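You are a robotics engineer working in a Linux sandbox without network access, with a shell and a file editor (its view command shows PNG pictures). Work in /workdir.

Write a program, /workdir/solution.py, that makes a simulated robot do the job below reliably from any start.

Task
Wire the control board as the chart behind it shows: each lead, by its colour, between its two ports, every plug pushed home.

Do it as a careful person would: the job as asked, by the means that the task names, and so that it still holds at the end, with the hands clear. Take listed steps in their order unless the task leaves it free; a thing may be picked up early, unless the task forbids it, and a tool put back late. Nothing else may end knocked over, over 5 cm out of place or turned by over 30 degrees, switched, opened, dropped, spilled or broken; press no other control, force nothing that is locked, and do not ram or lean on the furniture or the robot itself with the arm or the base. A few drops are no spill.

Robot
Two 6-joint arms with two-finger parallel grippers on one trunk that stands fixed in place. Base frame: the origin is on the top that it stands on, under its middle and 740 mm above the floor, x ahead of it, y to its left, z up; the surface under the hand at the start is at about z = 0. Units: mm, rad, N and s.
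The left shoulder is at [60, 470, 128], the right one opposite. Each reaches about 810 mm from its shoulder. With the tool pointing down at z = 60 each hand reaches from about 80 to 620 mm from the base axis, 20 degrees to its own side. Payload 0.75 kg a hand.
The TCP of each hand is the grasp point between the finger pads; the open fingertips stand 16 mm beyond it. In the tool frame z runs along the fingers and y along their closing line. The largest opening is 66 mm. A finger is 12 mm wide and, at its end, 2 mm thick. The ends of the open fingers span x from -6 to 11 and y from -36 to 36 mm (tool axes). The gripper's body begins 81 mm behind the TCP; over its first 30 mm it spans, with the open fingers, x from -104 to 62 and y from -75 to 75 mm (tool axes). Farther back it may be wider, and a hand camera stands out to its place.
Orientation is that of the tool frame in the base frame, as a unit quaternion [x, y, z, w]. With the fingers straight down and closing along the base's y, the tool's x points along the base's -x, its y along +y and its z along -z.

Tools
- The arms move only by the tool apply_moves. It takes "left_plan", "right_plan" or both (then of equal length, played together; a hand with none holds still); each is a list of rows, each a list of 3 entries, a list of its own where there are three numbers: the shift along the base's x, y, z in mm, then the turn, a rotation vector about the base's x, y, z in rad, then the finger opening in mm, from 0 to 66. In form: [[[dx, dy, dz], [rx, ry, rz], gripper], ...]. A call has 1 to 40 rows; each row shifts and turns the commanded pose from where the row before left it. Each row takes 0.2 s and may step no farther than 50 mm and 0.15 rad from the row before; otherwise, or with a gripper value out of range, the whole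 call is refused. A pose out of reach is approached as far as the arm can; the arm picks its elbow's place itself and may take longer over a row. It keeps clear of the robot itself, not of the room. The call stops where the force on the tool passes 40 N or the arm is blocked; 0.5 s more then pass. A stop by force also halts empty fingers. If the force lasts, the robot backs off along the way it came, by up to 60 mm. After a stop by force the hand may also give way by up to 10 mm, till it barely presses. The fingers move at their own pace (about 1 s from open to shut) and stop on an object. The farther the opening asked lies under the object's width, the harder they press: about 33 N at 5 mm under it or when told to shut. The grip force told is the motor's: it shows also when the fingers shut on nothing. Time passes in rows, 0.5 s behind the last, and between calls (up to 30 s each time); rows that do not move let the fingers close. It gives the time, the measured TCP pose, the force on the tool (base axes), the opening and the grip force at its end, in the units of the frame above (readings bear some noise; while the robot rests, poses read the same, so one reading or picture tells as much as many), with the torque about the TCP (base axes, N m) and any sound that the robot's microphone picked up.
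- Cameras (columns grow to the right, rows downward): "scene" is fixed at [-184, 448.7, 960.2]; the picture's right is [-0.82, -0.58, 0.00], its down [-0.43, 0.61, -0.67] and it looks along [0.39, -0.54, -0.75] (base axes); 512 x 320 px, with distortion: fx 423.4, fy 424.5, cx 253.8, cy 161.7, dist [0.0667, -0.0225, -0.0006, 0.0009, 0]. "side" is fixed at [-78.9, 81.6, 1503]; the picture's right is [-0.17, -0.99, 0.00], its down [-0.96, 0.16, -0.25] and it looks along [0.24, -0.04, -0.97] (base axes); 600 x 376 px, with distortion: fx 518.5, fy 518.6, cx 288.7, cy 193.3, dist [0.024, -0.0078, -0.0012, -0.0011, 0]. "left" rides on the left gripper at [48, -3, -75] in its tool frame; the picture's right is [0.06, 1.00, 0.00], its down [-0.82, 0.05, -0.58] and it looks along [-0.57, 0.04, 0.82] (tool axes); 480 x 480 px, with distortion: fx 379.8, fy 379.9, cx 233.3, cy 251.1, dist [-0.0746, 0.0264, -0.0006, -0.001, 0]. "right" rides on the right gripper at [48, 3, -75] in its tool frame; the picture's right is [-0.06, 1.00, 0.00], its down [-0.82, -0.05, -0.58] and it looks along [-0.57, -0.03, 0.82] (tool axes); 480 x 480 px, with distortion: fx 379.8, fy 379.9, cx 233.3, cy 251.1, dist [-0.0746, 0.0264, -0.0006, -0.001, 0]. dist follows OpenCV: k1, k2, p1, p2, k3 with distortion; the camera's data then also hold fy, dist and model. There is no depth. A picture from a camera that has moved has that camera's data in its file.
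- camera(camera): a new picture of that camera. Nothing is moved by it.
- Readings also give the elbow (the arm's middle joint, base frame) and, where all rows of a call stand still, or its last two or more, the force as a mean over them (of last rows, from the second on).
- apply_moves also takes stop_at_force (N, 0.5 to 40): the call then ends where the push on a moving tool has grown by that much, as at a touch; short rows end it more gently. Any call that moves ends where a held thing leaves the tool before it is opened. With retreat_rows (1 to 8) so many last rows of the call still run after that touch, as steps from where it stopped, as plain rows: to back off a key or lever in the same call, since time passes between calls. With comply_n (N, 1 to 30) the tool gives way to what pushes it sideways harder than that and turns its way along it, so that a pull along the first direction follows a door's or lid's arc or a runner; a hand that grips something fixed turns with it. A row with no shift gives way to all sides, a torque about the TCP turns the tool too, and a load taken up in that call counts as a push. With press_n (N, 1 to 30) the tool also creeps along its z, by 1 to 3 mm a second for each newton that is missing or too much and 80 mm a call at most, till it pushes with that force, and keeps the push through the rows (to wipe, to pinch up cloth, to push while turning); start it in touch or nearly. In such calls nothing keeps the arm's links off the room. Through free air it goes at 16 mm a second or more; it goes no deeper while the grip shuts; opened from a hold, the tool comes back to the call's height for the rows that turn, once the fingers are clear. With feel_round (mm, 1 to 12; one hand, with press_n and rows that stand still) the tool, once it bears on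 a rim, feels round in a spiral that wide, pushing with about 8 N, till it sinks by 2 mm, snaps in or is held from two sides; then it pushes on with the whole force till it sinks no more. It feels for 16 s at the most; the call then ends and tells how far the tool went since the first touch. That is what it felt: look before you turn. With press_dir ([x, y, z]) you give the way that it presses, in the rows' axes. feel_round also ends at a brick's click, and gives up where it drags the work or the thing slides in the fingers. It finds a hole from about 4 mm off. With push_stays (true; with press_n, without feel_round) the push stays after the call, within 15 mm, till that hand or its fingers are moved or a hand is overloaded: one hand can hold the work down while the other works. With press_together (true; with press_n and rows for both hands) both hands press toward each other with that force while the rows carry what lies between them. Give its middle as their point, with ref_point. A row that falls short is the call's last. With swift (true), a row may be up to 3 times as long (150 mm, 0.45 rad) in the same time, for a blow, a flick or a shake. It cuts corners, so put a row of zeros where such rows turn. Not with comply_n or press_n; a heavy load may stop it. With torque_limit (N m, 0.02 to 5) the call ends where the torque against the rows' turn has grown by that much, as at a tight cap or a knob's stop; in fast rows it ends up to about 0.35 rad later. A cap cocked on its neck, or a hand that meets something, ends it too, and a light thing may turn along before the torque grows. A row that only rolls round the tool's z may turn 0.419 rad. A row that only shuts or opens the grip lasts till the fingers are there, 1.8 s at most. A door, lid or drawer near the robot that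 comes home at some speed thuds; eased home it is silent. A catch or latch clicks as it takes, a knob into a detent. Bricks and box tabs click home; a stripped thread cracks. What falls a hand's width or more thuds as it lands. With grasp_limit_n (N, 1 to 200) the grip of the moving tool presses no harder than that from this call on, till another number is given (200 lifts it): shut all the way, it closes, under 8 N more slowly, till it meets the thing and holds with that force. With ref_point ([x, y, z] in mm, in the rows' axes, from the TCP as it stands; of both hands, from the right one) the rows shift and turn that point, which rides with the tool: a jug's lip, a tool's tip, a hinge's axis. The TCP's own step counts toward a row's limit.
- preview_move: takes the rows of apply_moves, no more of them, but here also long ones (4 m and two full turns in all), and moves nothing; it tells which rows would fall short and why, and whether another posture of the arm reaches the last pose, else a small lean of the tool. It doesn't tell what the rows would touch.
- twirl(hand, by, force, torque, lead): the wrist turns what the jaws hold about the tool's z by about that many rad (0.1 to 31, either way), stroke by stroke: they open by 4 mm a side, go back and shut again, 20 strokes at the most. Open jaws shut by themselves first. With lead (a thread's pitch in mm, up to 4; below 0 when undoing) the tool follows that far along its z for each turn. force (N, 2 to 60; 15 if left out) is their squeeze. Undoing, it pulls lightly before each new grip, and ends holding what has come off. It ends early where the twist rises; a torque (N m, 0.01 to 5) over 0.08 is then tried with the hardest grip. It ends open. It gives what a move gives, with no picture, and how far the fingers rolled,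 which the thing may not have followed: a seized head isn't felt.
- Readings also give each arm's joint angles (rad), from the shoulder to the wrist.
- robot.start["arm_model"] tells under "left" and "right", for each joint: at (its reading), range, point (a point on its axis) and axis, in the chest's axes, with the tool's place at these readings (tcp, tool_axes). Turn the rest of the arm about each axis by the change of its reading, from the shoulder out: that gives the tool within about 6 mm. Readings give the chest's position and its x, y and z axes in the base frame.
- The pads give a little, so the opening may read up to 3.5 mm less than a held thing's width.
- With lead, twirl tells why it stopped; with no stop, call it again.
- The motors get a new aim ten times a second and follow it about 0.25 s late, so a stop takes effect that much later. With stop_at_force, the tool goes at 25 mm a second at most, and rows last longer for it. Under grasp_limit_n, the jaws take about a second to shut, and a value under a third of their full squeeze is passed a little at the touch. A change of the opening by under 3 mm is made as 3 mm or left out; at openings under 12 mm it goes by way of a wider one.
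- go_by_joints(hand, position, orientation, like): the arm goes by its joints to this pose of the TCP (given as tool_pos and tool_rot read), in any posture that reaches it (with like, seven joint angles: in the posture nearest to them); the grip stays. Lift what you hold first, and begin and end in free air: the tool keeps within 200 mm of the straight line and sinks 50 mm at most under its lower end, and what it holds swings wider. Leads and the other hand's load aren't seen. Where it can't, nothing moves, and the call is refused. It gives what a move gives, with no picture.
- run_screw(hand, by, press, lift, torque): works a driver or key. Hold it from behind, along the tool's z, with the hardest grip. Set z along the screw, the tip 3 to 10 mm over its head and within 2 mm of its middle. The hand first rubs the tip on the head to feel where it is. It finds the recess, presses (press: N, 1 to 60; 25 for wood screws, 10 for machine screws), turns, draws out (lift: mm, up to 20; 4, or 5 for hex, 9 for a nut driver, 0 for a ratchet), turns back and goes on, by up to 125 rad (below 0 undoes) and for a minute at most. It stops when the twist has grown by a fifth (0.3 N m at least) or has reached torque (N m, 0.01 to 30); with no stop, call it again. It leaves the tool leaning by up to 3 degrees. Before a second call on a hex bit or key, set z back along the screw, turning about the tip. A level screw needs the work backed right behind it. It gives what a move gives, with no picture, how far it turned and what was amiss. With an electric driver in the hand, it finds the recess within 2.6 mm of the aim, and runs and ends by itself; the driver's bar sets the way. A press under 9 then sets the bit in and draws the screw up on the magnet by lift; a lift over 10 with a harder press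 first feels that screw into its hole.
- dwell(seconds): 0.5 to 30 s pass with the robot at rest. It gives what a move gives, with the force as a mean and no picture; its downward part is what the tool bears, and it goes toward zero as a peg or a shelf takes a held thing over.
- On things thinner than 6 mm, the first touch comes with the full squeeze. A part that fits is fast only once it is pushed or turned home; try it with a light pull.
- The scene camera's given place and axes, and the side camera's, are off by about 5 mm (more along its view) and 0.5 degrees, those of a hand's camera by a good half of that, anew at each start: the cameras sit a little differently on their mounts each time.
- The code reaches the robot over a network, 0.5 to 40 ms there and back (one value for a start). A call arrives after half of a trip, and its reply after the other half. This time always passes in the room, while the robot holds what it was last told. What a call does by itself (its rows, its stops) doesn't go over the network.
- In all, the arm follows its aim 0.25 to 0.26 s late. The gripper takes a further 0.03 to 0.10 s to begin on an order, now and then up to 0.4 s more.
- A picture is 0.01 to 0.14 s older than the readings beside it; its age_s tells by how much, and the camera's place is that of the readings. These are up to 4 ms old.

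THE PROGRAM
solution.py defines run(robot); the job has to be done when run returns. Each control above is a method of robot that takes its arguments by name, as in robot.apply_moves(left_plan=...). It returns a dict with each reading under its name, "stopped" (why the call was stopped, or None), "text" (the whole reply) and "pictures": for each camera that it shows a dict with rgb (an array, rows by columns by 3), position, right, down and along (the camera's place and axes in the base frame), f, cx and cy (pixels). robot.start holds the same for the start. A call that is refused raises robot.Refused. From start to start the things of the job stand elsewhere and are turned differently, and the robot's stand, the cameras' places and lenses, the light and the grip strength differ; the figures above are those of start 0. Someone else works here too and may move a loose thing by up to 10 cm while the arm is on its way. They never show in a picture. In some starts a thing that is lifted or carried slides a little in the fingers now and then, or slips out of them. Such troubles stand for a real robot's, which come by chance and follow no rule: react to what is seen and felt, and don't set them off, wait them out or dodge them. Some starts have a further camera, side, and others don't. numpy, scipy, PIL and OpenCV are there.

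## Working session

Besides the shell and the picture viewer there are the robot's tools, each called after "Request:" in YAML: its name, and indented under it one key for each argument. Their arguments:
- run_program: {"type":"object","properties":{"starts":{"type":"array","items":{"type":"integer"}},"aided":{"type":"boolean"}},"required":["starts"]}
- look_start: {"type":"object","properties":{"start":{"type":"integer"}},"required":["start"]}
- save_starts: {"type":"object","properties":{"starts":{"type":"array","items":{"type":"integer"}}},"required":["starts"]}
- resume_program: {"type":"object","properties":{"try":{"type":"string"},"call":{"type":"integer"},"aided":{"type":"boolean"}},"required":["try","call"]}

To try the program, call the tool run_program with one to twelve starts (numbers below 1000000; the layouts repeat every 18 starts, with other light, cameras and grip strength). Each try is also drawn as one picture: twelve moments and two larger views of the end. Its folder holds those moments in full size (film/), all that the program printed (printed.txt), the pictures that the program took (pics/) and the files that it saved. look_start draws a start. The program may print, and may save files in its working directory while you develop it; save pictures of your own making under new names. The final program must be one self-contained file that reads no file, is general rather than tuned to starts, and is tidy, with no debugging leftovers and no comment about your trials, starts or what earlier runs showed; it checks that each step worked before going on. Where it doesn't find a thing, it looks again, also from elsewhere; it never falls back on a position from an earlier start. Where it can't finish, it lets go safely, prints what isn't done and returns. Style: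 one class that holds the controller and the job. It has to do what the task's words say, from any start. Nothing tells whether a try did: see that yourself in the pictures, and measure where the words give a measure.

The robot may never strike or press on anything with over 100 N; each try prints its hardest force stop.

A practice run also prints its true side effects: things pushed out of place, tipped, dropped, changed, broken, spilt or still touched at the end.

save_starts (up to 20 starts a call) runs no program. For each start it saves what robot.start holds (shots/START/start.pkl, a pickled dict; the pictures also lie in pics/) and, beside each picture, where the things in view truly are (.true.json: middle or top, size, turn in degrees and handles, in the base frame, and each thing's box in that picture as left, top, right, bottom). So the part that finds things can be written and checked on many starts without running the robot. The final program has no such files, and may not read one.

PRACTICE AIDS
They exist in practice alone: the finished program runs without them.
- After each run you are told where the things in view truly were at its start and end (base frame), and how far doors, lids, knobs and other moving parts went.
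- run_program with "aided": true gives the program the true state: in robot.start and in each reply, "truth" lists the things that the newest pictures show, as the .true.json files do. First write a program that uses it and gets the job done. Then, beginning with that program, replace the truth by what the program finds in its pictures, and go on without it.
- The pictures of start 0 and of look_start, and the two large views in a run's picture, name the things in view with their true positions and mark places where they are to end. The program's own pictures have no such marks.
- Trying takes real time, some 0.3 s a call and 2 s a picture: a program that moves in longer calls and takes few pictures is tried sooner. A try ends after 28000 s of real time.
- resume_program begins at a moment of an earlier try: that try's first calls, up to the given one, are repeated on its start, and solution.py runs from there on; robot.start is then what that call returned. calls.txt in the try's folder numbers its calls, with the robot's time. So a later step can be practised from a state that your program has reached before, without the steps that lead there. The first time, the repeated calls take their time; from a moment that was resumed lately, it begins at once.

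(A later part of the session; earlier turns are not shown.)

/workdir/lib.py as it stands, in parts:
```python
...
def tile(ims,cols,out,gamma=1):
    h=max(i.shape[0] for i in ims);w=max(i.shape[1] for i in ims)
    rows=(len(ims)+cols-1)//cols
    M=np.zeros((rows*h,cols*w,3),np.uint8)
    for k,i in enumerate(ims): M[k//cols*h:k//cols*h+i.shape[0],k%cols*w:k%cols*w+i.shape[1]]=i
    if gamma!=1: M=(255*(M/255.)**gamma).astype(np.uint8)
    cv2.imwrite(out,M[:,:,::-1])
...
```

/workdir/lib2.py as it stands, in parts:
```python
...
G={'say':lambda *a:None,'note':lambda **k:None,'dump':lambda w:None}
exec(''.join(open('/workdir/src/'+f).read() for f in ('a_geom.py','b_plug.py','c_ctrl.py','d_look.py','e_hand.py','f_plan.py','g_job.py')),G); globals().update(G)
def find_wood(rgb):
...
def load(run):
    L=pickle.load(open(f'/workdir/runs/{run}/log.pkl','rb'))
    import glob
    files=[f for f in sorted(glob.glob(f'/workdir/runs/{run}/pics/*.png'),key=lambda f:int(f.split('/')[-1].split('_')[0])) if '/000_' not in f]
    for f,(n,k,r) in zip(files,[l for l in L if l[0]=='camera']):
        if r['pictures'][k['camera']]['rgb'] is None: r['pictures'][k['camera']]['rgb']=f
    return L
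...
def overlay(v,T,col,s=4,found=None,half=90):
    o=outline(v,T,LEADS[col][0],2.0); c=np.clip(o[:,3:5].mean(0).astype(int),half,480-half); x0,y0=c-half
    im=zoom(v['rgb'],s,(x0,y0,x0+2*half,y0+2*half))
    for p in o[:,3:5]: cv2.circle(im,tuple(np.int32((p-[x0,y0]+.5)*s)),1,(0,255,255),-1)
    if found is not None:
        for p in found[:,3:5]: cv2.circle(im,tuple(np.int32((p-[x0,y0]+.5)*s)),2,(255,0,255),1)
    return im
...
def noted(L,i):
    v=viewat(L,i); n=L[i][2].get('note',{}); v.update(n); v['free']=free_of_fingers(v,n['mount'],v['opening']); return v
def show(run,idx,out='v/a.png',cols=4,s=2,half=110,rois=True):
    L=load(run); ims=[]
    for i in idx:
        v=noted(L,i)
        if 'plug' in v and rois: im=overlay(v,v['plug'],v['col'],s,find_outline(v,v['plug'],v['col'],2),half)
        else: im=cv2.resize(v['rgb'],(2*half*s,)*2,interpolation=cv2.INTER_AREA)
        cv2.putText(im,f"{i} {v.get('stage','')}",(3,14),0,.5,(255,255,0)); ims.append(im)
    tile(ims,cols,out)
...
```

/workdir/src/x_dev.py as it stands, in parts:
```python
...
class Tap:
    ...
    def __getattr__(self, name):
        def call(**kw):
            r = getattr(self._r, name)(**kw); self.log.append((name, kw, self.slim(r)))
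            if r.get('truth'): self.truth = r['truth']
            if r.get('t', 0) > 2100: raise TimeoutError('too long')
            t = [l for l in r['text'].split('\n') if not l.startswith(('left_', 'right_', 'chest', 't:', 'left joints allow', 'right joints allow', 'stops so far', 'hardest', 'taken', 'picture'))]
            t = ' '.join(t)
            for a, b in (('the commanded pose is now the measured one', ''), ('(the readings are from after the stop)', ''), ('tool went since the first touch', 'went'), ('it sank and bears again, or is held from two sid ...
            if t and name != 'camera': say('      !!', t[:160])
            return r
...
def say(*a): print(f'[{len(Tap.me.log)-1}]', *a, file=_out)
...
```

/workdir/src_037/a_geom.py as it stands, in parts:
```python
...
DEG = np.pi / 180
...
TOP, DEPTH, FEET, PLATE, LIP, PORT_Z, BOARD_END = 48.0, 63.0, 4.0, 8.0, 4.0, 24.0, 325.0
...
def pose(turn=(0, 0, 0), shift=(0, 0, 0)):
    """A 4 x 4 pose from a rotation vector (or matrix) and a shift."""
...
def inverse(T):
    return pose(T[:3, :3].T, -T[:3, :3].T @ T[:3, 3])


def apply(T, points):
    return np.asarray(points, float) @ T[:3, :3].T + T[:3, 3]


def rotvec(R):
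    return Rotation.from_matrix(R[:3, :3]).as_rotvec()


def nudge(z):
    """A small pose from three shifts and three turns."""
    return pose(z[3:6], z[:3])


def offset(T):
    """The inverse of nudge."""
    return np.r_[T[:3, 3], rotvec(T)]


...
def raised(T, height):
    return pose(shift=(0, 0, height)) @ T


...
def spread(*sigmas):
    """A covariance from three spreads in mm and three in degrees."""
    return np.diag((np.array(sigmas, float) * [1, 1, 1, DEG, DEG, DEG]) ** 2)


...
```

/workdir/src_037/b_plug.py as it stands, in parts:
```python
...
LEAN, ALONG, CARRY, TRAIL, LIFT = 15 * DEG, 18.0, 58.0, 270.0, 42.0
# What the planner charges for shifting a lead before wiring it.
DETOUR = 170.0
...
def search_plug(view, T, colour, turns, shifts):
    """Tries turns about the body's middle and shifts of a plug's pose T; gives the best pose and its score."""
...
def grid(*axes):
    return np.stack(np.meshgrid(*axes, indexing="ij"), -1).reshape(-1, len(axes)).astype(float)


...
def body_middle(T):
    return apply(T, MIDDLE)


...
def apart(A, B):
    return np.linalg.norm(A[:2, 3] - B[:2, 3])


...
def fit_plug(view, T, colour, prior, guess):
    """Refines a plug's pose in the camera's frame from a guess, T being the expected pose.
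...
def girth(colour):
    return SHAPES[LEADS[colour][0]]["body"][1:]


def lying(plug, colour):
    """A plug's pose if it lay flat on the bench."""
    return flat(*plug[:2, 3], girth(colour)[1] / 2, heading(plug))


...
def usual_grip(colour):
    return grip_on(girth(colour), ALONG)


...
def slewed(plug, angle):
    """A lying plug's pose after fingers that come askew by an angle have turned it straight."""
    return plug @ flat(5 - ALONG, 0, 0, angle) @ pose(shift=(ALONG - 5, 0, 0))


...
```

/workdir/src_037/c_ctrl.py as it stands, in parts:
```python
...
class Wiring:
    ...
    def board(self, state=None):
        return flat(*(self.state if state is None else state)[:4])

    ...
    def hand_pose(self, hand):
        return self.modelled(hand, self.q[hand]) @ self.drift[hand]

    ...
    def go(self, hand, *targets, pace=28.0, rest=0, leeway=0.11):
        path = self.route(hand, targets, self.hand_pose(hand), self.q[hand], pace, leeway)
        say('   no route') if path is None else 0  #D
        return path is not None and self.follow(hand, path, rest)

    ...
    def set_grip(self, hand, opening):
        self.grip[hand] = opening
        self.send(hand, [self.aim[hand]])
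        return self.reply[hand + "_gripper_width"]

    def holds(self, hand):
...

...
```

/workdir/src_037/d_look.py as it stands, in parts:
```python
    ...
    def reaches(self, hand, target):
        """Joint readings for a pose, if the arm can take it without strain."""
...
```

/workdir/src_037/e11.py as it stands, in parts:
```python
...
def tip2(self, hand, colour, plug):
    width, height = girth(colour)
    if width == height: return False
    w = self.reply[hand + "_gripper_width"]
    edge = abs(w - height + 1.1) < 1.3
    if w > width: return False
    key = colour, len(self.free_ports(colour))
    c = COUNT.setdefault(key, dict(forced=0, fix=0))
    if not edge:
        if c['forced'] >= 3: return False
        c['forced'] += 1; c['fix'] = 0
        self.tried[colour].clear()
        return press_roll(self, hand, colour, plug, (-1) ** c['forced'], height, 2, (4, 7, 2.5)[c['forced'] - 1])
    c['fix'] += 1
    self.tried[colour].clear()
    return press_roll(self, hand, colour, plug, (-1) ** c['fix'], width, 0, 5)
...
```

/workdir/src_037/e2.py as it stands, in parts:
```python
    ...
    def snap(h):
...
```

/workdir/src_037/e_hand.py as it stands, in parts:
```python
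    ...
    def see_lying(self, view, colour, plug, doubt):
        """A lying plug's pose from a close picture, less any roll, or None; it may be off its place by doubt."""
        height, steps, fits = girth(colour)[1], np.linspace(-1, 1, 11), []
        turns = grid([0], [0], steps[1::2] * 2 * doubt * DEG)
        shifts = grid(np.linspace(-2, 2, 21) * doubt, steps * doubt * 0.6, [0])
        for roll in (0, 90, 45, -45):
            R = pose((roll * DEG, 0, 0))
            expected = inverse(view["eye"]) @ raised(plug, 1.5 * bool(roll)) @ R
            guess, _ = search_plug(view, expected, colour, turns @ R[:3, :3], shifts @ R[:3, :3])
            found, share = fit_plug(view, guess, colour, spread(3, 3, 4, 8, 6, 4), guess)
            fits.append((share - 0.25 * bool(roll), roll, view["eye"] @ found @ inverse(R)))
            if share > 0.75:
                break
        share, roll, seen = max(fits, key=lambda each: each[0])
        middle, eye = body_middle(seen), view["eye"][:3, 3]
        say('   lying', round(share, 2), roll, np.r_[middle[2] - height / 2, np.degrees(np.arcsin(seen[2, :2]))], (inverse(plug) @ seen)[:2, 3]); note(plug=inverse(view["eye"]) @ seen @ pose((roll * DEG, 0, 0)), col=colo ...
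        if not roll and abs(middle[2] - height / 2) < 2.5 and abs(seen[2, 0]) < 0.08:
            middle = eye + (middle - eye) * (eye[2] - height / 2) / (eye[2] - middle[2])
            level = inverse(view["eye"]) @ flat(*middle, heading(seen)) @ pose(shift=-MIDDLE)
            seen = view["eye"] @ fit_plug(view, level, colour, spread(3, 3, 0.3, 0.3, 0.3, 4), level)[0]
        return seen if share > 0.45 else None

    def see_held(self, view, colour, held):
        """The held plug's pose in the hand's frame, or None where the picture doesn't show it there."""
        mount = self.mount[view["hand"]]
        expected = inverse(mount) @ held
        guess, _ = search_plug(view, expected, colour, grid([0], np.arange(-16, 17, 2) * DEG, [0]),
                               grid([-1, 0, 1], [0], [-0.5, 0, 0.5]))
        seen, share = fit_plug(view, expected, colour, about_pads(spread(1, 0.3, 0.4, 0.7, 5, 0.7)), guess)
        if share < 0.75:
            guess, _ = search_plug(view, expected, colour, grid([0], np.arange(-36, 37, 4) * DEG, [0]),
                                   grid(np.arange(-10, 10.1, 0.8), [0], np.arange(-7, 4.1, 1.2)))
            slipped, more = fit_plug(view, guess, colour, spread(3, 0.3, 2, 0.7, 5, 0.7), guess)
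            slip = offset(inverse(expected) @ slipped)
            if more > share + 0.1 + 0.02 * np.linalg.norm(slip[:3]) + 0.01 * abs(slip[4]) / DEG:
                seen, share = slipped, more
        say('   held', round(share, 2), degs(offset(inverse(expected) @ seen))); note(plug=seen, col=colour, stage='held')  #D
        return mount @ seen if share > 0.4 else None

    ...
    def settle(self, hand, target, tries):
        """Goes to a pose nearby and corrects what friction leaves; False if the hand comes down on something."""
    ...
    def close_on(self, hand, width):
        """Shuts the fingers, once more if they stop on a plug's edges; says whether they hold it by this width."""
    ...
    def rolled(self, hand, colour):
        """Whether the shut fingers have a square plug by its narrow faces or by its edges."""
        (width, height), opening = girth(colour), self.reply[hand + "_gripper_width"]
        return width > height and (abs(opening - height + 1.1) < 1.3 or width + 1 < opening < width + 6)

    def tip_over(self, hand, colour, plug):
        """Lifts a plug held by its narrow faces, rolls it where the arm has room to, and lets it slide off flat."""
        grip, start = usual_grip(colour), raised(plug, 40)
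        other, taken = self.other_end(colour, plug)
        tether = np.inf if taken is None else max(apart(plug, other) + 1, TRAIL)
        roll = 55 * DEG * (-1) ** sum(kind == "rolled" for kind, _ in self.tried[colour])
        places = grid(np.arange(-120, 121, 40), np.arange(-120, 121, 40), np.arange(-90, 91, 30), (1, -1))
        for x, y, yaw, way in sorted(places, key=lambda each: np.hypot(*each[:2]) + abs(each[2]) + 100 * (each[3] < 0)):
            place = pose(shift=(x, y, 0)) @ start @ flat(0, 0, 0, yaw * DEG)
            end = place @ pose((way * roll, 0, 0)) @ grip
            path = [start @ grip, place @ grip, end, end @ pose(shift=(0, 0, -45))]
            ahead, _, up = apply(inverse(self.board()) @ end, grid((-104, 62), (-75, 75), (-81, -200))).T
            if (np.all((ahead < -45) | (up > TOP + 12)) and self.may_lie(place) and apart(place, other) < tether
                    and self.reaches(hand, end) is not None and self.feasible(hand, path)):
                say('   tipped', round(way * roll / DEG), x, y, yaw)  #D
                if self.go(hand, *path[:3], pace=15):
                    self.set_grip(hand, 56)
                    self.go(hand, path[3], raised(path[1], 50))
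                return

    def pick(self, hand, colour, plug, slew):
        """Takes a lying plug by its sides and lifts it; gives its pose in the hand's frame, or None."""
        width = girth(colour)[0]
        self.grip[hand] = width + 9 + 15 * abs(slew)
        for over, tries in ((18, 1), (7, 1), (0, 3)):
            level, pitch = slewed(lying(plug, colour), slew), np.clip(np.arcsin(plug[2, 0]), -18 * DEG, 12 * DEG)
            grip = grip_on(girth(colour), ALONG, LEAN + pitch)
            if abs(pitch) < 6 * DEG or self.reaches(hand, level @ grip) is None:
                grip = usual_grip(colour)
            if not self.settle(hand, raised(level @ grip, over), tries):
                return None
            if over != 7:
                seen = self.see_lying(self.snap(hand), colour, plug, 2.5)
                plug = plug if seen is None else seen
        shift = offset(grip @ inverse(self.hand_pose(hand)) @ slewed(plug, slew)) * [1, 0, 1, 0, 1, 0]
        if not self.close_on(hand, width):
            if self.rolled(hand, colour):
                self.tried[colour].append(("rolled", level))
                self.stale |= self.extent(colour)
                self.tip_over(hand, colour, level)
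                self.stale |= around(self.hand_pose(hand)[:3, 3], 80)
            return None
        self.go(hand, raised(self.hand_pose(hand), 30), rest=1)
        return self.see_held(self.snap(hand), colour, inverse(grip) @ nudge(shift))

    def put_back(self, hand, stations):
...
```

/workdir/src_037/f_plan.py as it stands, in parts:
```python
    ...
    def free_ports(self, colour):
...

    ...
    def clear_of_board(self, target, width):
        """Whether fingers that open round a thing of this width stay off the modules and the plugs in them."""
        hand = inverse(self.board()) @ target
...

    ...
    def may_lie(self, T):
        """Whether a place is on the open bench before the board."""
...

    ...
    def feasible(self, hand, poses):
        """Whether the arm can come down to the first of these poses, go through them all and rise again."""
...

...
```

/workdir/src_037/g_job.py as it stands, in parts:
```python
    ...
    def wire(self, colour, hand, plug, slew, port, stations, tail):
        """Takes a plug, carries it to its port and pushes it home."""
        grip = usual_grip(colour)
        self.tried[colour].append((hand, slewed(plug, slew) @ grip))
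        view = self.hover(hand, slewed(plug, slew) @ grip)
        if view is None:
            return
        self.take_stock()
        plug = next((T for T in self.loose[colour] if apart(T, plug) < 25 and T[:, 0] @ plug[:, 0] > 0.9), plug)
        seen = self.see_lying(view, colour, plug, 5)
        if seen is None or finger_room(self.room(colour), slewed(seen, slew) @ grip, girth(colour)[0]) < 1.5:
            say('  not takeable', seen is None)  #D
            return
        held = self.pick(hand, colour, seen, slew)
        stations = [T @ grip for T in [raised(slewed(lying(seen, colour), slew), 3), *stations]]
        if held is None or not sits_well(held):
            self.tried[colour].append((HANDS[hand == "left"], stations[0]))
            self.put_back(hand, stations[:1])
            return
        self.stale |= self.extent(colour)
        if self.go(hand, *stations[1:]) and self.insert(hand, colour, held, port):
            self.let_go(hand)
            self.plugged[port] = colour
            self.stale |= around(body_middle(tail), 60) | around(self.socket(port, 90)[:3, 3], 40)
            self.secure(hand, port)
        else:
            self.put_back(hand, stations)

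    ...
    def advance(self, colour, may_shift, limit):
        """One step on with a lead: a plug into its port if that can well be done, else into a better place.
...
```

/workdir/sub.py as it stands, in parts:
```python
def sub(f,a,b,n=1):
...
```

View /workdir/v/a.png

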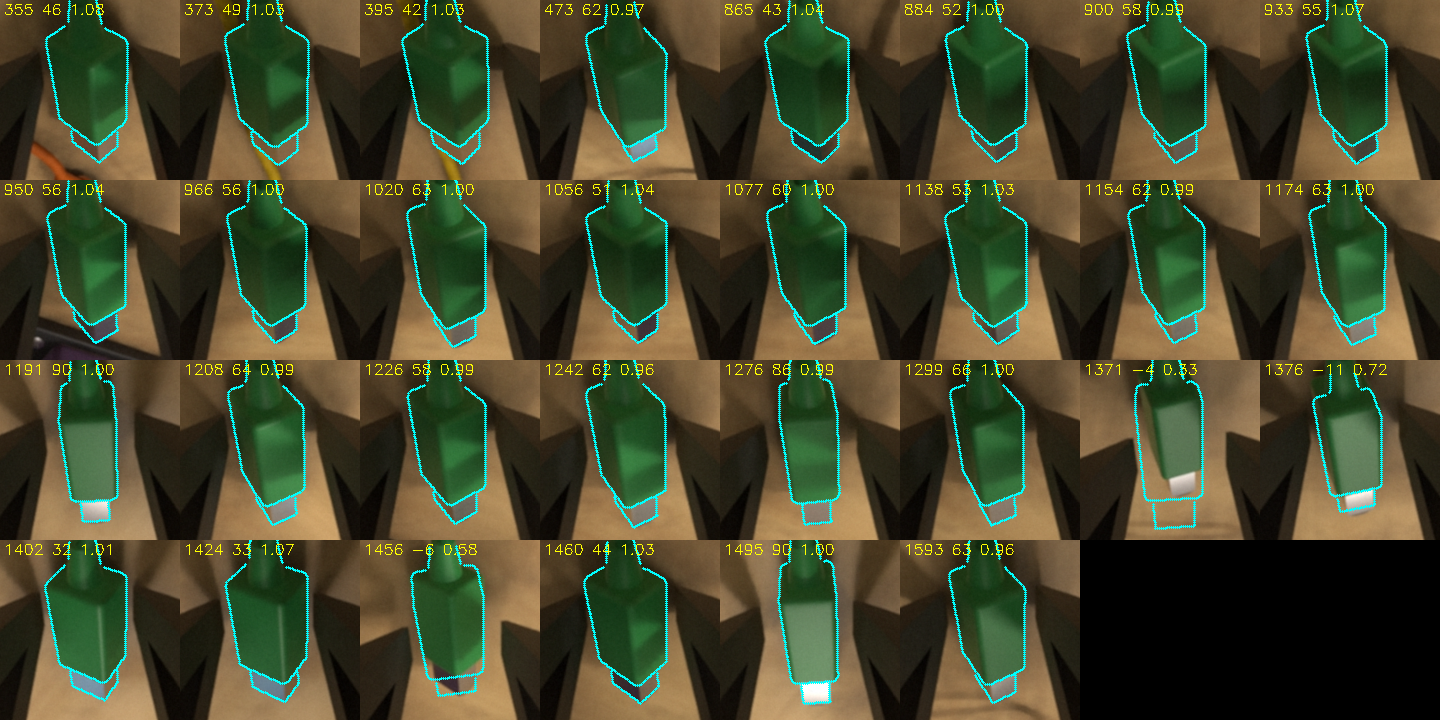

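```bash
cd /workdir && cat > ed1.py <<'E'
from sub import sub
sub('e_hand.py', '''        """A lying plug's pose from a close picture, less any roll, or None; it may be off its place by doubt."""''',
 '''        """A lying plug's pose less its roll, and that roll, or None; it may be off its place by doubt."""''')
sub('e_hand.py', '''            if share > 0.75:
                break
        share, roll, seen = max(fits, key=lambda each: each[0])
''', '''            if share > (0.9 if roll else 0.75):
                break
        share, roll, seen = max(fits, key=lambda each: each[0])
''')
sub('e_hand.py', '''        return seen if share > 0.45 else None

    def see_held''', '''        rest = np.arctan2(seen[2, 1], seen[2, 2])
        return (seen @ pose((-rest, 0, 0)), roll * DEG + rest) if share > 0.45 else None

    def see_held''')
sub('e_hand.py', '''        return width > height and (abs(opening - height + 1.1) < 1.3 or width + 1 < opening < width + 6)
''', '''        badly = abs(opening - height + 1.1) < 1.3 or width + 1 < opening < width + 6
        return width > height and badly and self.holds(hand)

    def may_tilt(self, hand, target):
        """Whether the arm reaches a tilted pose, and the hand's body stays off the board there."""
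        ahead, _, up = apply(inverse(self.board()) @ target, grid((-104, 62), (-75, 75), (-81, -200))).T
        return np.all((ahead < -45) | (up > TOP + 12)) and self.reaches(hand, target) is not None

    def regrip(self, hand, colour, plug, roll):
        """Takes a plug that lies on an edge anew, with a tilted hand; gives its pose in the hand's frame, or None."""
        width, grip = girth(colour)[0], raised(usual_grip(colour), 2.5)
        tilts = [pose((np.sign(roll) * tilt, 0, 0)) for tilt in np.array([40, 32, 24]) * DEG
                 if -8 * DEG < abs(roll) - tilt < 30 * DEG]
        tilt = next((tilt for tilt in tilts if self.may_tilt(hand, plug @ tilt @ grip)
                     and self.clear_of_board(plug @ tilt @ grip, width)), None)
        say('   regrip', round(roll / DEG), len(tilts), None if tilt is None else round(rotvec(tilt)[0] / DEG))  #D
        if tilt is None:
            return None
        self.set_grip(hand, width + 9)
        self.go(hand, raised(self.hand_pose(hand), 18))
        for opening, over, tries in ((9, 16, 1), (9, 3, 3), (4, 0, 2)):
            plug = raised(plug, max(ON_EDGE - body_middle(plug)[2], 0))
            self.set_grip(hand, width + opening)
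            if not self.settle(hand, plug @ tilt @ raised(grip, over), tries):
                return None
            if over:
                plug, _ = self.see_lying(self.snap(hand), colour, plug, 2.5) or (plug, None)
        held = self.between_pads(hand, plug @ tilt, grip)
        return held if self.close_on(hand, width) else None

    def between_pads(self, hand, plug, grip):
        """A plug's pose in the hand's frame once the fingers, which are about at this grip, have centred it."""
        return inverse(grip) @ nudge(offset(grip @ inverse(self.hand_pose(hand)) @ plug) * [1, 0, 1, 0, 1, 0])
''')
sub('e_hand.py', '''            ahead, _, up = apply(inverse(self.board()) @ end, grid((-104, 62), (-75, 75), (-81, -200))).T
            if (np.all((ahead < -45) | (up > TOP + 12)) and self.may_lie(place) and apart(place, other) < tether
                    and self.reaches(hand, end) is not None and self.feasible(hand, path)):
''', '''            if (self.may_lie(place) and apart(place, other) < tether and self.may_tilt(hand, end)
                    and self.feasible(hand, path)):
''')
sub('e_hand.py', '''        width = girth(colour)[0]
        self.grip[hand] = width + 9 + 15 * abs(slew)
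''', '''        width, roll = girth(colour)[0], 0.0
        self.grip[hand] = width + 9 + 15 * abs(slew)
''')
sub('e_hand.py', '''                seen = self.see_lying(self.snap(hand), colour, plug, 2.5)
                plug = plug if seen is None else seen
        shift = offset(grip @ inverse(self.hand_pose(hand)) @ slewed(plug, slew)) * [1, 0, 1, 0, 1, 0]
        if not self.close_on(hand, width):
            if self.rolled(hand, colour):
''', '''                plug, roll = self.see_lying(self.snap(hand), colour, plug, 2.5) or (plug, roll)
        held = self.between_pads(hand, slewed(plug, slew), grip)
        if not self.close_on(hand, width):
            held = self.regrip(hand, colour, plug, roll) if self.rolled(hand, colour) else None
        if held is None:
            if self.rolled(hand, colour):
''')
sub('e_hand.py', '''colour, inverse(grip) @ nudge(shift))
''', '''colour, held)
''')
sub('g_job.py', '''        seen = self.see_lying(view, colour, plug, 5)
''', '''        seen, _ = self.see_lying(view, colour, plug, 5) or (None, None)
''')
sub('b_plug.py', '''# What the planner charges''', '''# The height of the axis of a square plug that lies on an edge.
ON_EDGE = 9.6
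# What the planner charges''')
E
python ed1.py && ./final.sh; cat src/e15.py; cat > src/e21.py <<'E'
SOURCES = [('038_start5445', 256), ('038_start5481', 270), ('038_start5553', 262), ('032_start189', 263)]
def experiment(w, name):
    for step in range(4):
        if w.free_ports('green'):
            w.advance('green', True, DETOUR)
E
grep -n 'LEAD green' runs/032_start189/out.txt | cut -c1-100; ls *.sh
```

```text
1996 lines; longest 120 ; over 120: 0
SOURCES = [('026_start57', 609), ('026_start63', 1128)]
def relay(w, hand, colour, plug, port, swing, more, short):
    root = w.socket(port) @ flat(-BODY - BOOT, 0, 0, np.pi)
    goal = root @ flat(0, 0, 0, swing * DEG) @ flat(CABLE - short, 0, 0, more * DEG) @ pose(shift=(BOOT + BODY, 0, 0)); goal = lying(goal, colour)
    for flip, lean in ((0, LEAN), (0, 0), (np.pi, LEAN), (np.pi, 0)):
        grip = pose(shift=MIDDLE) @ flat(0, 0, 0, flip) @ grip_on(girth(colour), 4, lean)
        turn = wrap(heading(goal) - heading(root)) - wrap(heading(plug) - heading(root))
        st = [raised(plug, 36)]; st += glide(st[0], raised(goal, 36)[:3, 3], turn)
        path = [T @ grip for T in [plug, *st, raised(goal, 6)]]
        if w.feasible(hand, path): break
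    else: say('* no relay', swing, more); return False
    w.grip[hand] = 26; w.travel(hand, raised(path[0], 50))
    ok = all(w.settle(hand, raised(path[0], over), tries) for over, tries in ((18, 1), (7, 1), (0, 3)))
    say('* take', ok, w.set_grip(hand, 0)); w.go(hand, *path[1:], pace=18); w.let_go(hand); return True
def experiment(w, name):
    colour, hand, port = {'026_start57': ('green', 'right', 11), '026_start63': ('yellow', 'right', 9)}[name]
    plug, roll = measure(w, colour, hand, 'start')
    w.tried[colour].append(('rolled', plug)); w.tried[colour].append(('rolled', plug))
    take(w, colour, hand, plug); w.tip_over(hand, colour, plug); w.let_go(hand); plug, roll = measure(w, colour, hand, 'tipped')
    for swing, more, short in ((-30, 0, 25), (0, 0, 25), (0, 60, 45), (25, 50, 50), (-20, -70, 50), (-50, -60, 40)):
        if relay(w, hand, colour, plug, port, swing, more, short): plug, roll = measure(w, colour, hand, f'after {swing} {more}')
45:[161] LEAD green [array([ -16. , -362.3,  -71.6]), array([-120.9,  -92. ,  102.4])] t 289.1
48:[178] LEAD green [array([-125. , -129.6,   90.4]), array([  -4.9, -379.3,  -53.6])] t 327.0
51:[195] LEAD green [array([-118.9, -148.1,   90.4]), array([  -0.9, -379.8,  -41.6])] t 360.8
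54:[213] LEAD green [array([-159. , -178.1,   96.4]), array([  -3. , -388.9,  -29.6])] t 395.8
74:[247] LEAD green [array([ -12.1, -438.8,  -29.5])] t 440.7
77:[263] LEAD green [array([ -99. , -115. ,   60.5])] t 470.8
84:[282] LEAD green [array([-198.6, -125.2,  114.5])] t 506.4
build.sh
final.sh
lg.sh
odd.sh
sm.sh
sm2.sh
```

```bash
cd /workdir && sed -n '888,894p;1150,1162p' runs/037_start3609/calls.txt; ls runs/037_start3609/pics | grep -E '^(88[0-9]|89[0-9]|11[56][0-9])_.*png' | tr '\n' ' '; cat > src/e21.py <<'E'
SOURCES = [('038_start5445', 256), ('038_start5481', 270), ('038_start5553', 262), ('032_start189', 263)]
def experiment(w, name):
    for step in range(4):
        if w.free_ports('green'):
            w.advance('green', True, DETOUR)
    say('* plugged', w.plugged, w.latched)
E
cat > res.sh <<'E'
#!/bin/sh
cd /workdir && cat src/a_geom.py src/b_plug.py src/c_ctrl.py src/d_look.py src/e_hand.py src/f_plan.py src/g_job.py src/x_dev.py src/h_resume.py src/$1.py > solution.py && python -m py_compile solution.py
E
chmod +x res.sh; sed -i 's/> 2100: raise/> 2600: raise/' src/x_dev.py; ./res.sh e21
```

```text
888 1444.2 s apply_moves
889 1445.2 s apply_moves
890 1446.1 s apply_moves
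891 1446.1 s camera
892 1447.2 s apply_moves
893 1452.2 s apply_moves
894 1454.0 s apply_moves
1150 1885.1 s camera
1151 1887.8 s apply_moves
1152 1887.8 s camera
1153 1892.9 s apply_moves
1154 1893.0 s camera
1155 1895.3 s apply_moves
1156 1895.3 s camera
1157 1897.0 s apply_moves
1158 1897.9 s apply_moves
1159 1898.9 s apply_moves
1160 1899.8 s apply_moves
1161 1899.8 s camera
1162 1901.0 s apply_moves
1150_right.png 1154_right.png 1160_right.png 1162_right.png 1165_right.png 1167_right.png 1169_right.png 880_right.png 884_right.png 890_right.png 892_right.png 894_right.png 896_right.png 
```

Request:
resume_program:
  try: "038_start5445"
  call: 256
  aided: true

```text
start 5445: the program ran to its end; ended at 587 s after 73 calls; force stops 0; side effects: none; picture: runs/039_start5445/film.png
truly, at the start (base frame, mm): red lead middle [250.0, 166.0, 3.0]; red plug middle [239.0, 296.0, 6.0], turned 5.0 degrees; red plug middle [261.0, 36.0, 6.0], turned -175.0 degrees; blue lead middle [153.0, 130.0, 3.0]; blue plug middle [161.0, 262.0, 7.0], turned -3.0 degrees; blue plug middle [145.0, -2.0, 7.0], turned 177.0 degrees; white lead middle [335.0, 182.0, 3.0]; white plug middle [334.0, 312.0, 6.0], turned 1.0 degrees; white plug middle [337.0, 51.0, 6.0], turned -179.0 degrees; orange lead middle [293.0, -190.0, 3.0]; orange plug middle [305.0, -61.0, 6.0], turned -2.0 degrees; orange plug middle [286.0, -319.0, 6.0], turned -179.0 degrees; yellow lead middle [185.0, -165.0, 3.0]; yellow plug middle [185.0, -33.0, 7.0], turned 0.0 degrees; yellow plug middle [185.0, -297.0, 7.0], turned 180.0 degrees; green lead middle [296.0, -217.0, 5.0]
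truly, at the end (base frame, mm): red lead middle [247.0, 164.0, 3.0]; red plug middle [239.0, 295.0, 6.0], turned 4.0 degrees; red plug middle [249.0, 33.0, 6.0], turned 178.0 degrees; blue lead middle [153.0, 130.0, 3.0]; blue plug middle [161.0, 262.0, 7.0], turned -3.0 degrees; blue plug middle [145.0, -2.0, 7.0], turned 177.0 degrees; white lead middle [285.0, 76.0, 17.0]; white plug middle [356.0, 132.0, 24.0], turned -90.0 degrees; white plug middle [355.0, 31.0, 24.0], turned -90.0 degrees; orange lead middle [303.0, -189.0, 3.0]; orange plug middle [305.0, -58.0, 6.0], turned -1.0 degrees; orange plug middle [287.0, -319.0, 6.0], turned 169.0 degrees; yellow lead middle [186.0, -165.0, 3.0]; yellow plug middle [185.0, -33.0, 7.0], turned 1.0 degrees; yellow plug middle [185.0, -297.0, 7.0], turned 180.0 degrees; green lead middle [294.0, -261.0, 20.0]
```

```bash
cd /workdir; cut -c1-130 runs/039_start5445/out.txt | grep -v -E 'crept|push' | sed 's/  */ /g'; python - <<'E'
from lib2 import *
L=load('039_start5445'); idx=[i for i,l in enumerate(L) if l[0]=='camera' and 'plug' in l[2].get('note',{})]
show('039_start5445',idx[:12],cols=4,s=2,half=100)
E
```

```text
[2] LEAD green [array([-170.1, -107.3, 96.3])] t 483.2
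[2] WIRE 53 right 10 0 [-170.1 -107.3 -0. -282. ]
[4] lying 0.75 45 [ 2.2 -2.4 5.5] [-3.5 -2.1]
[6] lying 0.75 45 [ 3.6 -3. 5.1] [0.1 0.1]
[11] lying 0.78 45 [ 4.2 -3. 5. ] [-0.2 0.3]
[12] gripped 12.2
[12] regrip 50 3 40
[17] lying 0.0 0 [ 4.7 -5. -4.2] [ 1.3 -2.5]
[22] lying 0.0 0 [ 3.3 -3.1 1.5] [ 3.8 -2.4]
[26] gripped 0.0
[31] LEAD green [array([-195.8, -146.9, 138.3])] t 519.5
[31] SHIFT 58 right 5.0 inf [-152.9 -177.2 -183.3 -196.5 -227.6 -131. ] 119.59849724836451
[38] pinched 2.4
[46] LEAD green [array([-237.9, -158.9, 138.3])] t 549.8
[46] WIRE 62 right 10 0 [-237.9 -158.9 -0. -282. ]
[48] lying 0.94 0 [-1.4 -1.6 5.5] [-1.2 -1.4]
[50] lying 0.95 0 [-1.5 -1.4 5.2] [1.4 1.6]
[53] lying 0.96 0 [-0.1 -2.4 5.1] [0.3 0.1]
[54] gripped 14.7
[56] held 1.05 [ 0.1 -0.1 -0.6 -0.1 0.1 -0.3]
[59] held 0.97 [ 0.2 0.1 -0.3 -0.1 -0.2 0.6]
[62] marks 5
[68] !! heard: snap
[73] plugged 10 0.88 [ 0.3 0.3 -0. 0. 1.3 -1.5]
[73] * plugged {3: 'white', 5: 'white', 11: 'green', 10: 'green'} {11, 10, 3, 5}
[73] END
```

View /workdir/v/a.png

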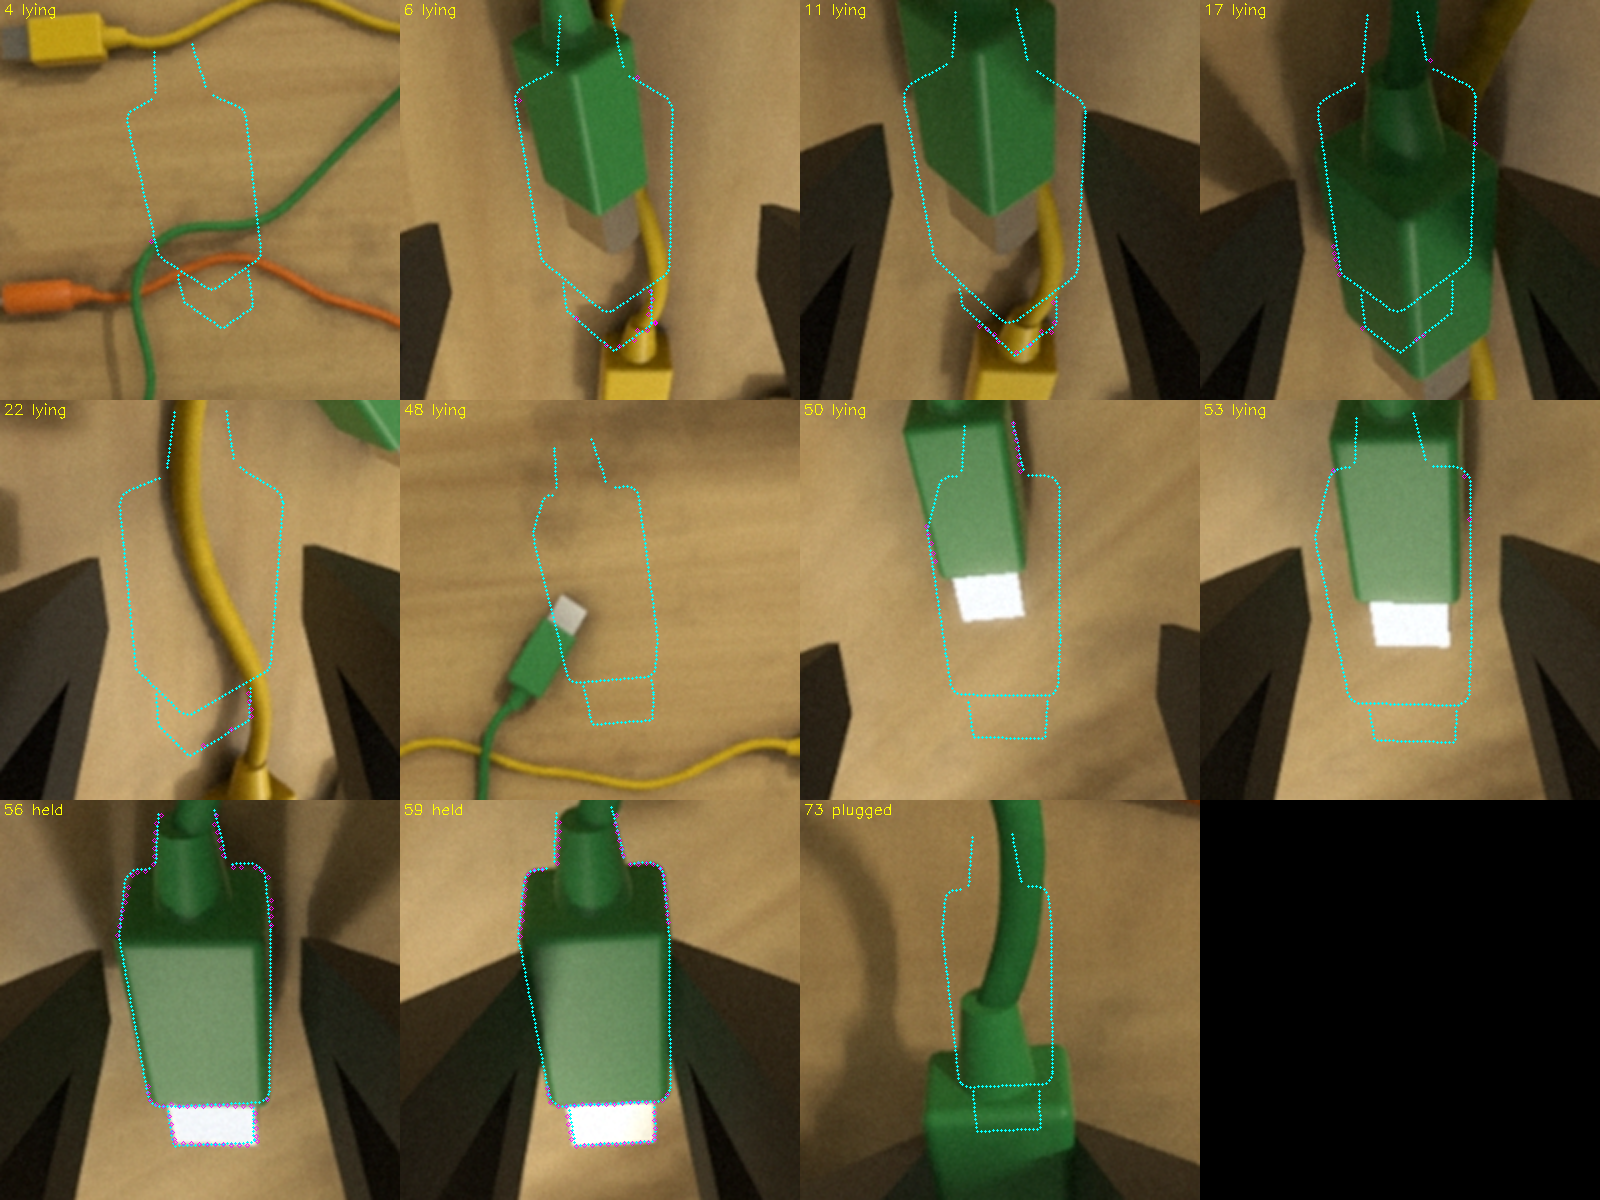

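```bash
cd /workdir && ls runs/039_start5445/pics | head -8; python - <<'E'
import re
s=open('lib2.py').read()
s=s.replace("    for f,(n,k,r) in zip(files,[l for l in L if l[0]=='camera']):","    files=files[len(files)-sum(l[0]=='camera' for l in L):]\n    for f,(n,k,r) in zip(files,[l for l in L if l[0]=='camera']):")
open('lib2.py','w').write(s)
E
cat > t_roll2.py <<'E'
from lib2 import *
ims=[]
for run,idx in (('039_start5445',(6,11)),('038_start5481',(274,278)),('038_start5553',(266,271)),('032_start189',(267,272))):
    L=load(run)
    for i in idx:
        if 'plug' not in L[i][2].get('note',{}): print(run,i,'no'); continue
        v=noted(L,i); P=v['eye']@v['plug']; P=P@pose((-np.arctan2(P[2,1],P[2,2]),0,0)); out=[]
        for roll in (0,90,45,-45):
            R=pose((roll*DEG,0,0)); e=inverse(v['eye'])@P@R
            guess,_=search_plug(v,e,'green',grid([0],(-8,0,8),(-4,0,4))*DEG@R[:3,:3],grid(np.linspace(-6,6,13),np.linspace(-3,3,7),[0])@R[:3,:3])
            T,share=fit_plug(v,guess,'green',spread(3,3,4,8,6,4),guess); W=v['eye']@T
            out.append((share,np.degrees(np.arctan2(W[2,1],W[2,2])),T,body_middle(W)[2]))
        print(run,i,' '.join(f'{s:.2f}/{r:.0f}/{z:.1f}' for s,r,_,z in out))
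        for b in out[2:]:
            im=overlay(v,b[2],'green',2,None,90); cv2.putText(im,f'{i} {b[1]:.0f} {b[0]:.2f}',(3,14),0,.5,(255,255,0)); ims.append(im)
tile(ims,4,'v/a.png')
E
python t_roll2.py
```

```text
296_right.json
296_right.png
298_right.json
298_right.png
300_right.json
300_right.png
302_right.json
302_right.png
039_start5445 6 0.53/3/15.7 0.43/94/7.4 1.00/50/10.1 0.78/-40/7.2
039_start5445 11 0.55/-9/14.8 0.23/91/10.8 1.03/50/10.7 0.65/-39/9.4
038_start5481 274 0.32/6/10.8 0.36/82/9.8 1.00/47/10.2 0.76/-41/7.9
038_start5481 278 0.41/2/14.5 0.38/96/11.8 1.04/47/11.1 0.76/-45/9.6
038_start5553 266 0.41/-10/14.8 0.43/84/7.2 1.00/41/9.9 0.71/-45/9.1
038_start5553 271 0.47/4/14.7 0.35/94/10.9 1.04/41/10.1 0.70/-46/9.7
032_start189 267 0.53/4/15.8 0.38/83/8.0 1.00/47/9.7 0.76/-43/7.7
032_start189 272 0.34/0/11.3 0.38/97/8.8 1.03/47/9.7 0.72/-45/8.6
```

View /workdir/v/a.png

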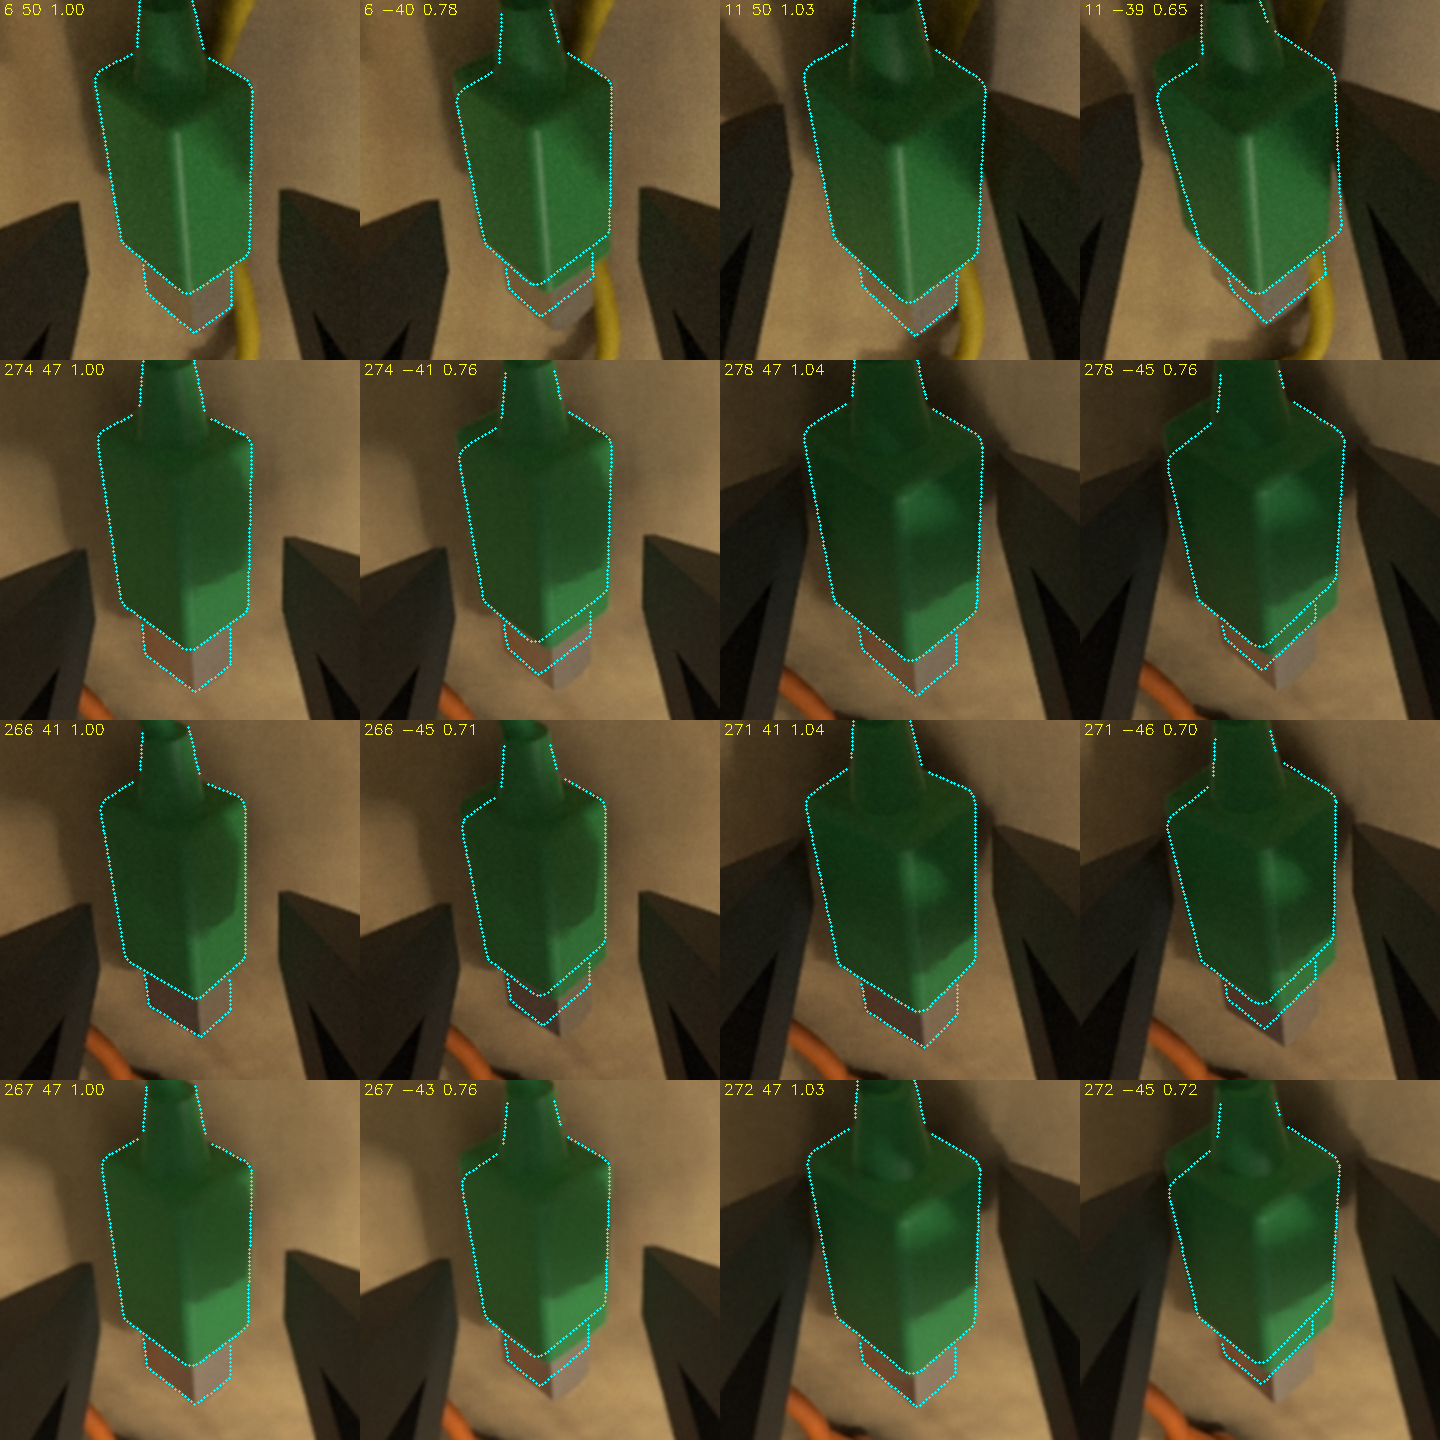

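```bash
cd /workdir && cp src_037/e_hand.py src_037/g_job.py src_037/b_plug.py src/ && cat > ed1.py <<'E'
from sub import sub
sub('e_hand.py', '''        """A lying plug's pose from a close picture, less any roll, or None; it may be off its place by doubt."""''',
 '''        """A lying plug's pose less its roll, or None, and that roll; it may be off its place by doubt."""''')
sub('e_hand.py', '''            if share > 0.75:
                break
        share, roll, seen = max(fits, key=lambda each: each[0])
''', '''            if share > (0.9 if roll else 0.75):
                break
        share, roll, seen = max(fits, key=lambda each: each[0])
''')
sub('e_hand.py', '''        return seen if share > 0.45 else None

    def see_held''', '''        return seen if share > 0.45 else None, roll * DEG + np.arctan2(seen[2, 1], seen[2, 2])

    def see_held''')
sub('e_hand.py', '''    def tip_over(self''', '''    def may_tilt(self, hand, target):
        """Whether the arm reaches a tilted pose, and the hand's body stays off the board there."""
        ahead, _, up = apply(inverse(self.board()) @ target, grid((-104, 62), (-75, 75), (-81, -200))).T
        return np.all((ahead < -45) | (up > TOP + 12)) and self.reaches(hand, target) is not None

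    def tilt_for(self, hand, colour, plug, roll):
        """How far to tilt the hand, so that a square plug that lies on an edge turns flat in the fingers."""
        width, height = girth(colour)
        for tilt in np.array([40, 32, 24, 16]) * np.sign(roll) * DEG if width > height and abs(roll) > 27 * DEG else []:
            target = plug @ pose((tilt, 0, 0)) @ usual_grip(colour)
            if (8 * DEG < abs(roll) - abs(tilt) < 32 * DEG and self.may_tilt(hand, target)
                    and self.clear_of_board(target, width) and self.feasible(hand, [plug @ usual_grip(colour), target])):
                return tilt
        return 0.0

    def tip_over(self''')
sub('e_hand.py', '''            ahead, _, up = apply(inverse(self.board()) @ end, grid((-104, 62), (-75, 75), (-81, -200))).T
            if (np.all((ahead < -45) | (up > TOP + 12)) and self.may_lie(place) and apart(place, other) < tether
                    and self.reaches(hand, end) is not None and self.feasible(hand, path)):
''', '''            if (self.may_lie(place) and apart(place, other) < tether and self.may_tilt(hand, end)
                    and self.feasible(hand, path)):
''')
sub('e_hand.py', '''    def pick(self, hand, colour, plug, slew):''', '''    def pick(self, hand, colour, plug, slew, tilt):''')
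sub('e_hand.py', '''        width = girth(colour)[0]
        self.grip[hand] = width + 9 + 15 * abs(slew)
        for over, tries in ((18, 1), (7, 1), (0, 3)):
''', '''        width, height = girth(colour)
        for over, tries in ((18, 1), (7, 1), (0, 3)):
            self.grip[hand] = width + (5 if tilt and not over else 9) + 15 * abs(slew)
''')
sub('e_hand.py', '''            if not self.settle(hand, raised(level @ grip, over), tries):
                return None
            if over != 7:
                seen = self.see_lying(self.snap(hand), colour, plug, 2.5)
                plug = plug if seen is None else seen
        shift = offset(grip @ inverse(self.hand_pose(hand)) @ slewed(plug, slew)) * [1, 0, 1, 0, 1, 0]
''', '''            askew = pose((tilt, 0, 0), (0, 0, max(body_middle(plug)[2] - height / 2, 3) if tilt else 0))
            grip = raised(grip, 2.6 if tilt else 0)
            if not self.settle(hand, level @ askew @ raised(grip, over), tries):
                return None
            if over != 7:
                seen, _ = self.see_lying(self.snap(hand), colour, plug, 2.5)
                plug = plug if seen is None else seen
        between = slewed(plug, slew) @ pose((tilt, 0, 0))
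        shift = offset(grip @ inverse(self.hand_pose(hand)) @ between) * [1, 0, 1, 0, 1, 0]
''')
sub('g_job.py', '''        seen = self.see_lying(view, colour, plug, 5)
''', '''        seen, roll = self.see_lying(view, colour, plug, 5)
''')
sub('g_job.py', '''        held = self.pick(hand, colour, seen, slew)
''', '''        tilt = self.tilt_for(hand, colour, slewed(lying(seen, colour), slew), roll)
        say('   tilt', round(roll / DEG), round(tilt / DEG)) if abs(roll) > 27 * DEG else 0  #D
        held = self.pick(hand, colour, seen, slew, tilt)
''')
E
python ed1.py && ./final.sh; ./res.sh e21
```

```text
1980 lines; longest 121 ; over 120: 1
```

Request:
resume_program:
  try: "038_start5445"
  call: 256
  aided: true

```text
start 5445: the program ran to its end; ended at 522 s after 32 calls; force stops 0; side effects: none; picture: runs/040_start5445/film.png
truly, at the start (base frame, mm): red lead middle [250.0, 166.0, 3.0]; red plug middle [239.0, 296.0, 6.0], turned 5.0 degrees; red plug middle [261.0, 36.0, 6.0], turned -175.0 degrees; blue lead middle [153.0, 130.0, 3.0]; blue plug middle [161.0, 262.0, 7.0], turned -3.0 degrees; blue plug middle [145.0, -2.0, 7.0], turned 177.0 degrees; white lead middle [335.0, 182.0, 3.0]; white plug middle [334.0, 312.0, 6.0], turned 1.0 degrees; white plug middle [337.0, 51.0, 6.0], turned -179.0 degrees; orange lead middle [293.0, -190.0, 3.0]; orange plug middle [305.0, -61.0, 6.0], turned -2.0 degrees; orange plug middle [286.0, -319.0, 6.0], turned -179.0 degrees; yellow lead middle [185.0, -165.0, 3.0]; yellow plug middle [185.0, -33.0, 7.0], turned 0.0 degrees; yellow plug middle [185.0, -297.0, 7.0], turned 180.0 degrees; green lead middle [296.0, -217.0, 5.0]
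truly, at the end (base frame, mm): red lead middle [247.0, 164.0, 3.0]; red plug middle [239.0, 295.0, 6.0], turned 4.0 degrees; red plug middle [249.0, 33.0, 6.0], turned 178.0 degrees; blue lead middle [153.0, 130.0, 3.0]; blue plug middle [161.0, 262.0, 7.0], turned -3.0 degrees; blue plug middle [145.0, -2.0, 7.0], turned 177.0 degrees; white lead middle [285.0, 76.0, 17.0]; white plug middle [356.0, 132.0, 24.0], turned -90.0 degrees; white plug middle [355.0, 31.0, 24.0], turned -90.0 degrees; orange lead middle [293.0, -190.0, 3.0]; orange plug middle [305.0, -60.0, 6.0], turned -2.0 degrees; orange plug middle [285.0, -319.0, 6.0], turned -179.0 degrees; yellow lead middle [185.0, -165.0, 3.0]; yellow plug middle [185.0, -33.0, 7.0], turned 0.0 degrees; yellow plug middle [185.0, -297.0, 7.0], turned -180.0 degrees; green lead middle [285.0, -253.0, 15.0]
```

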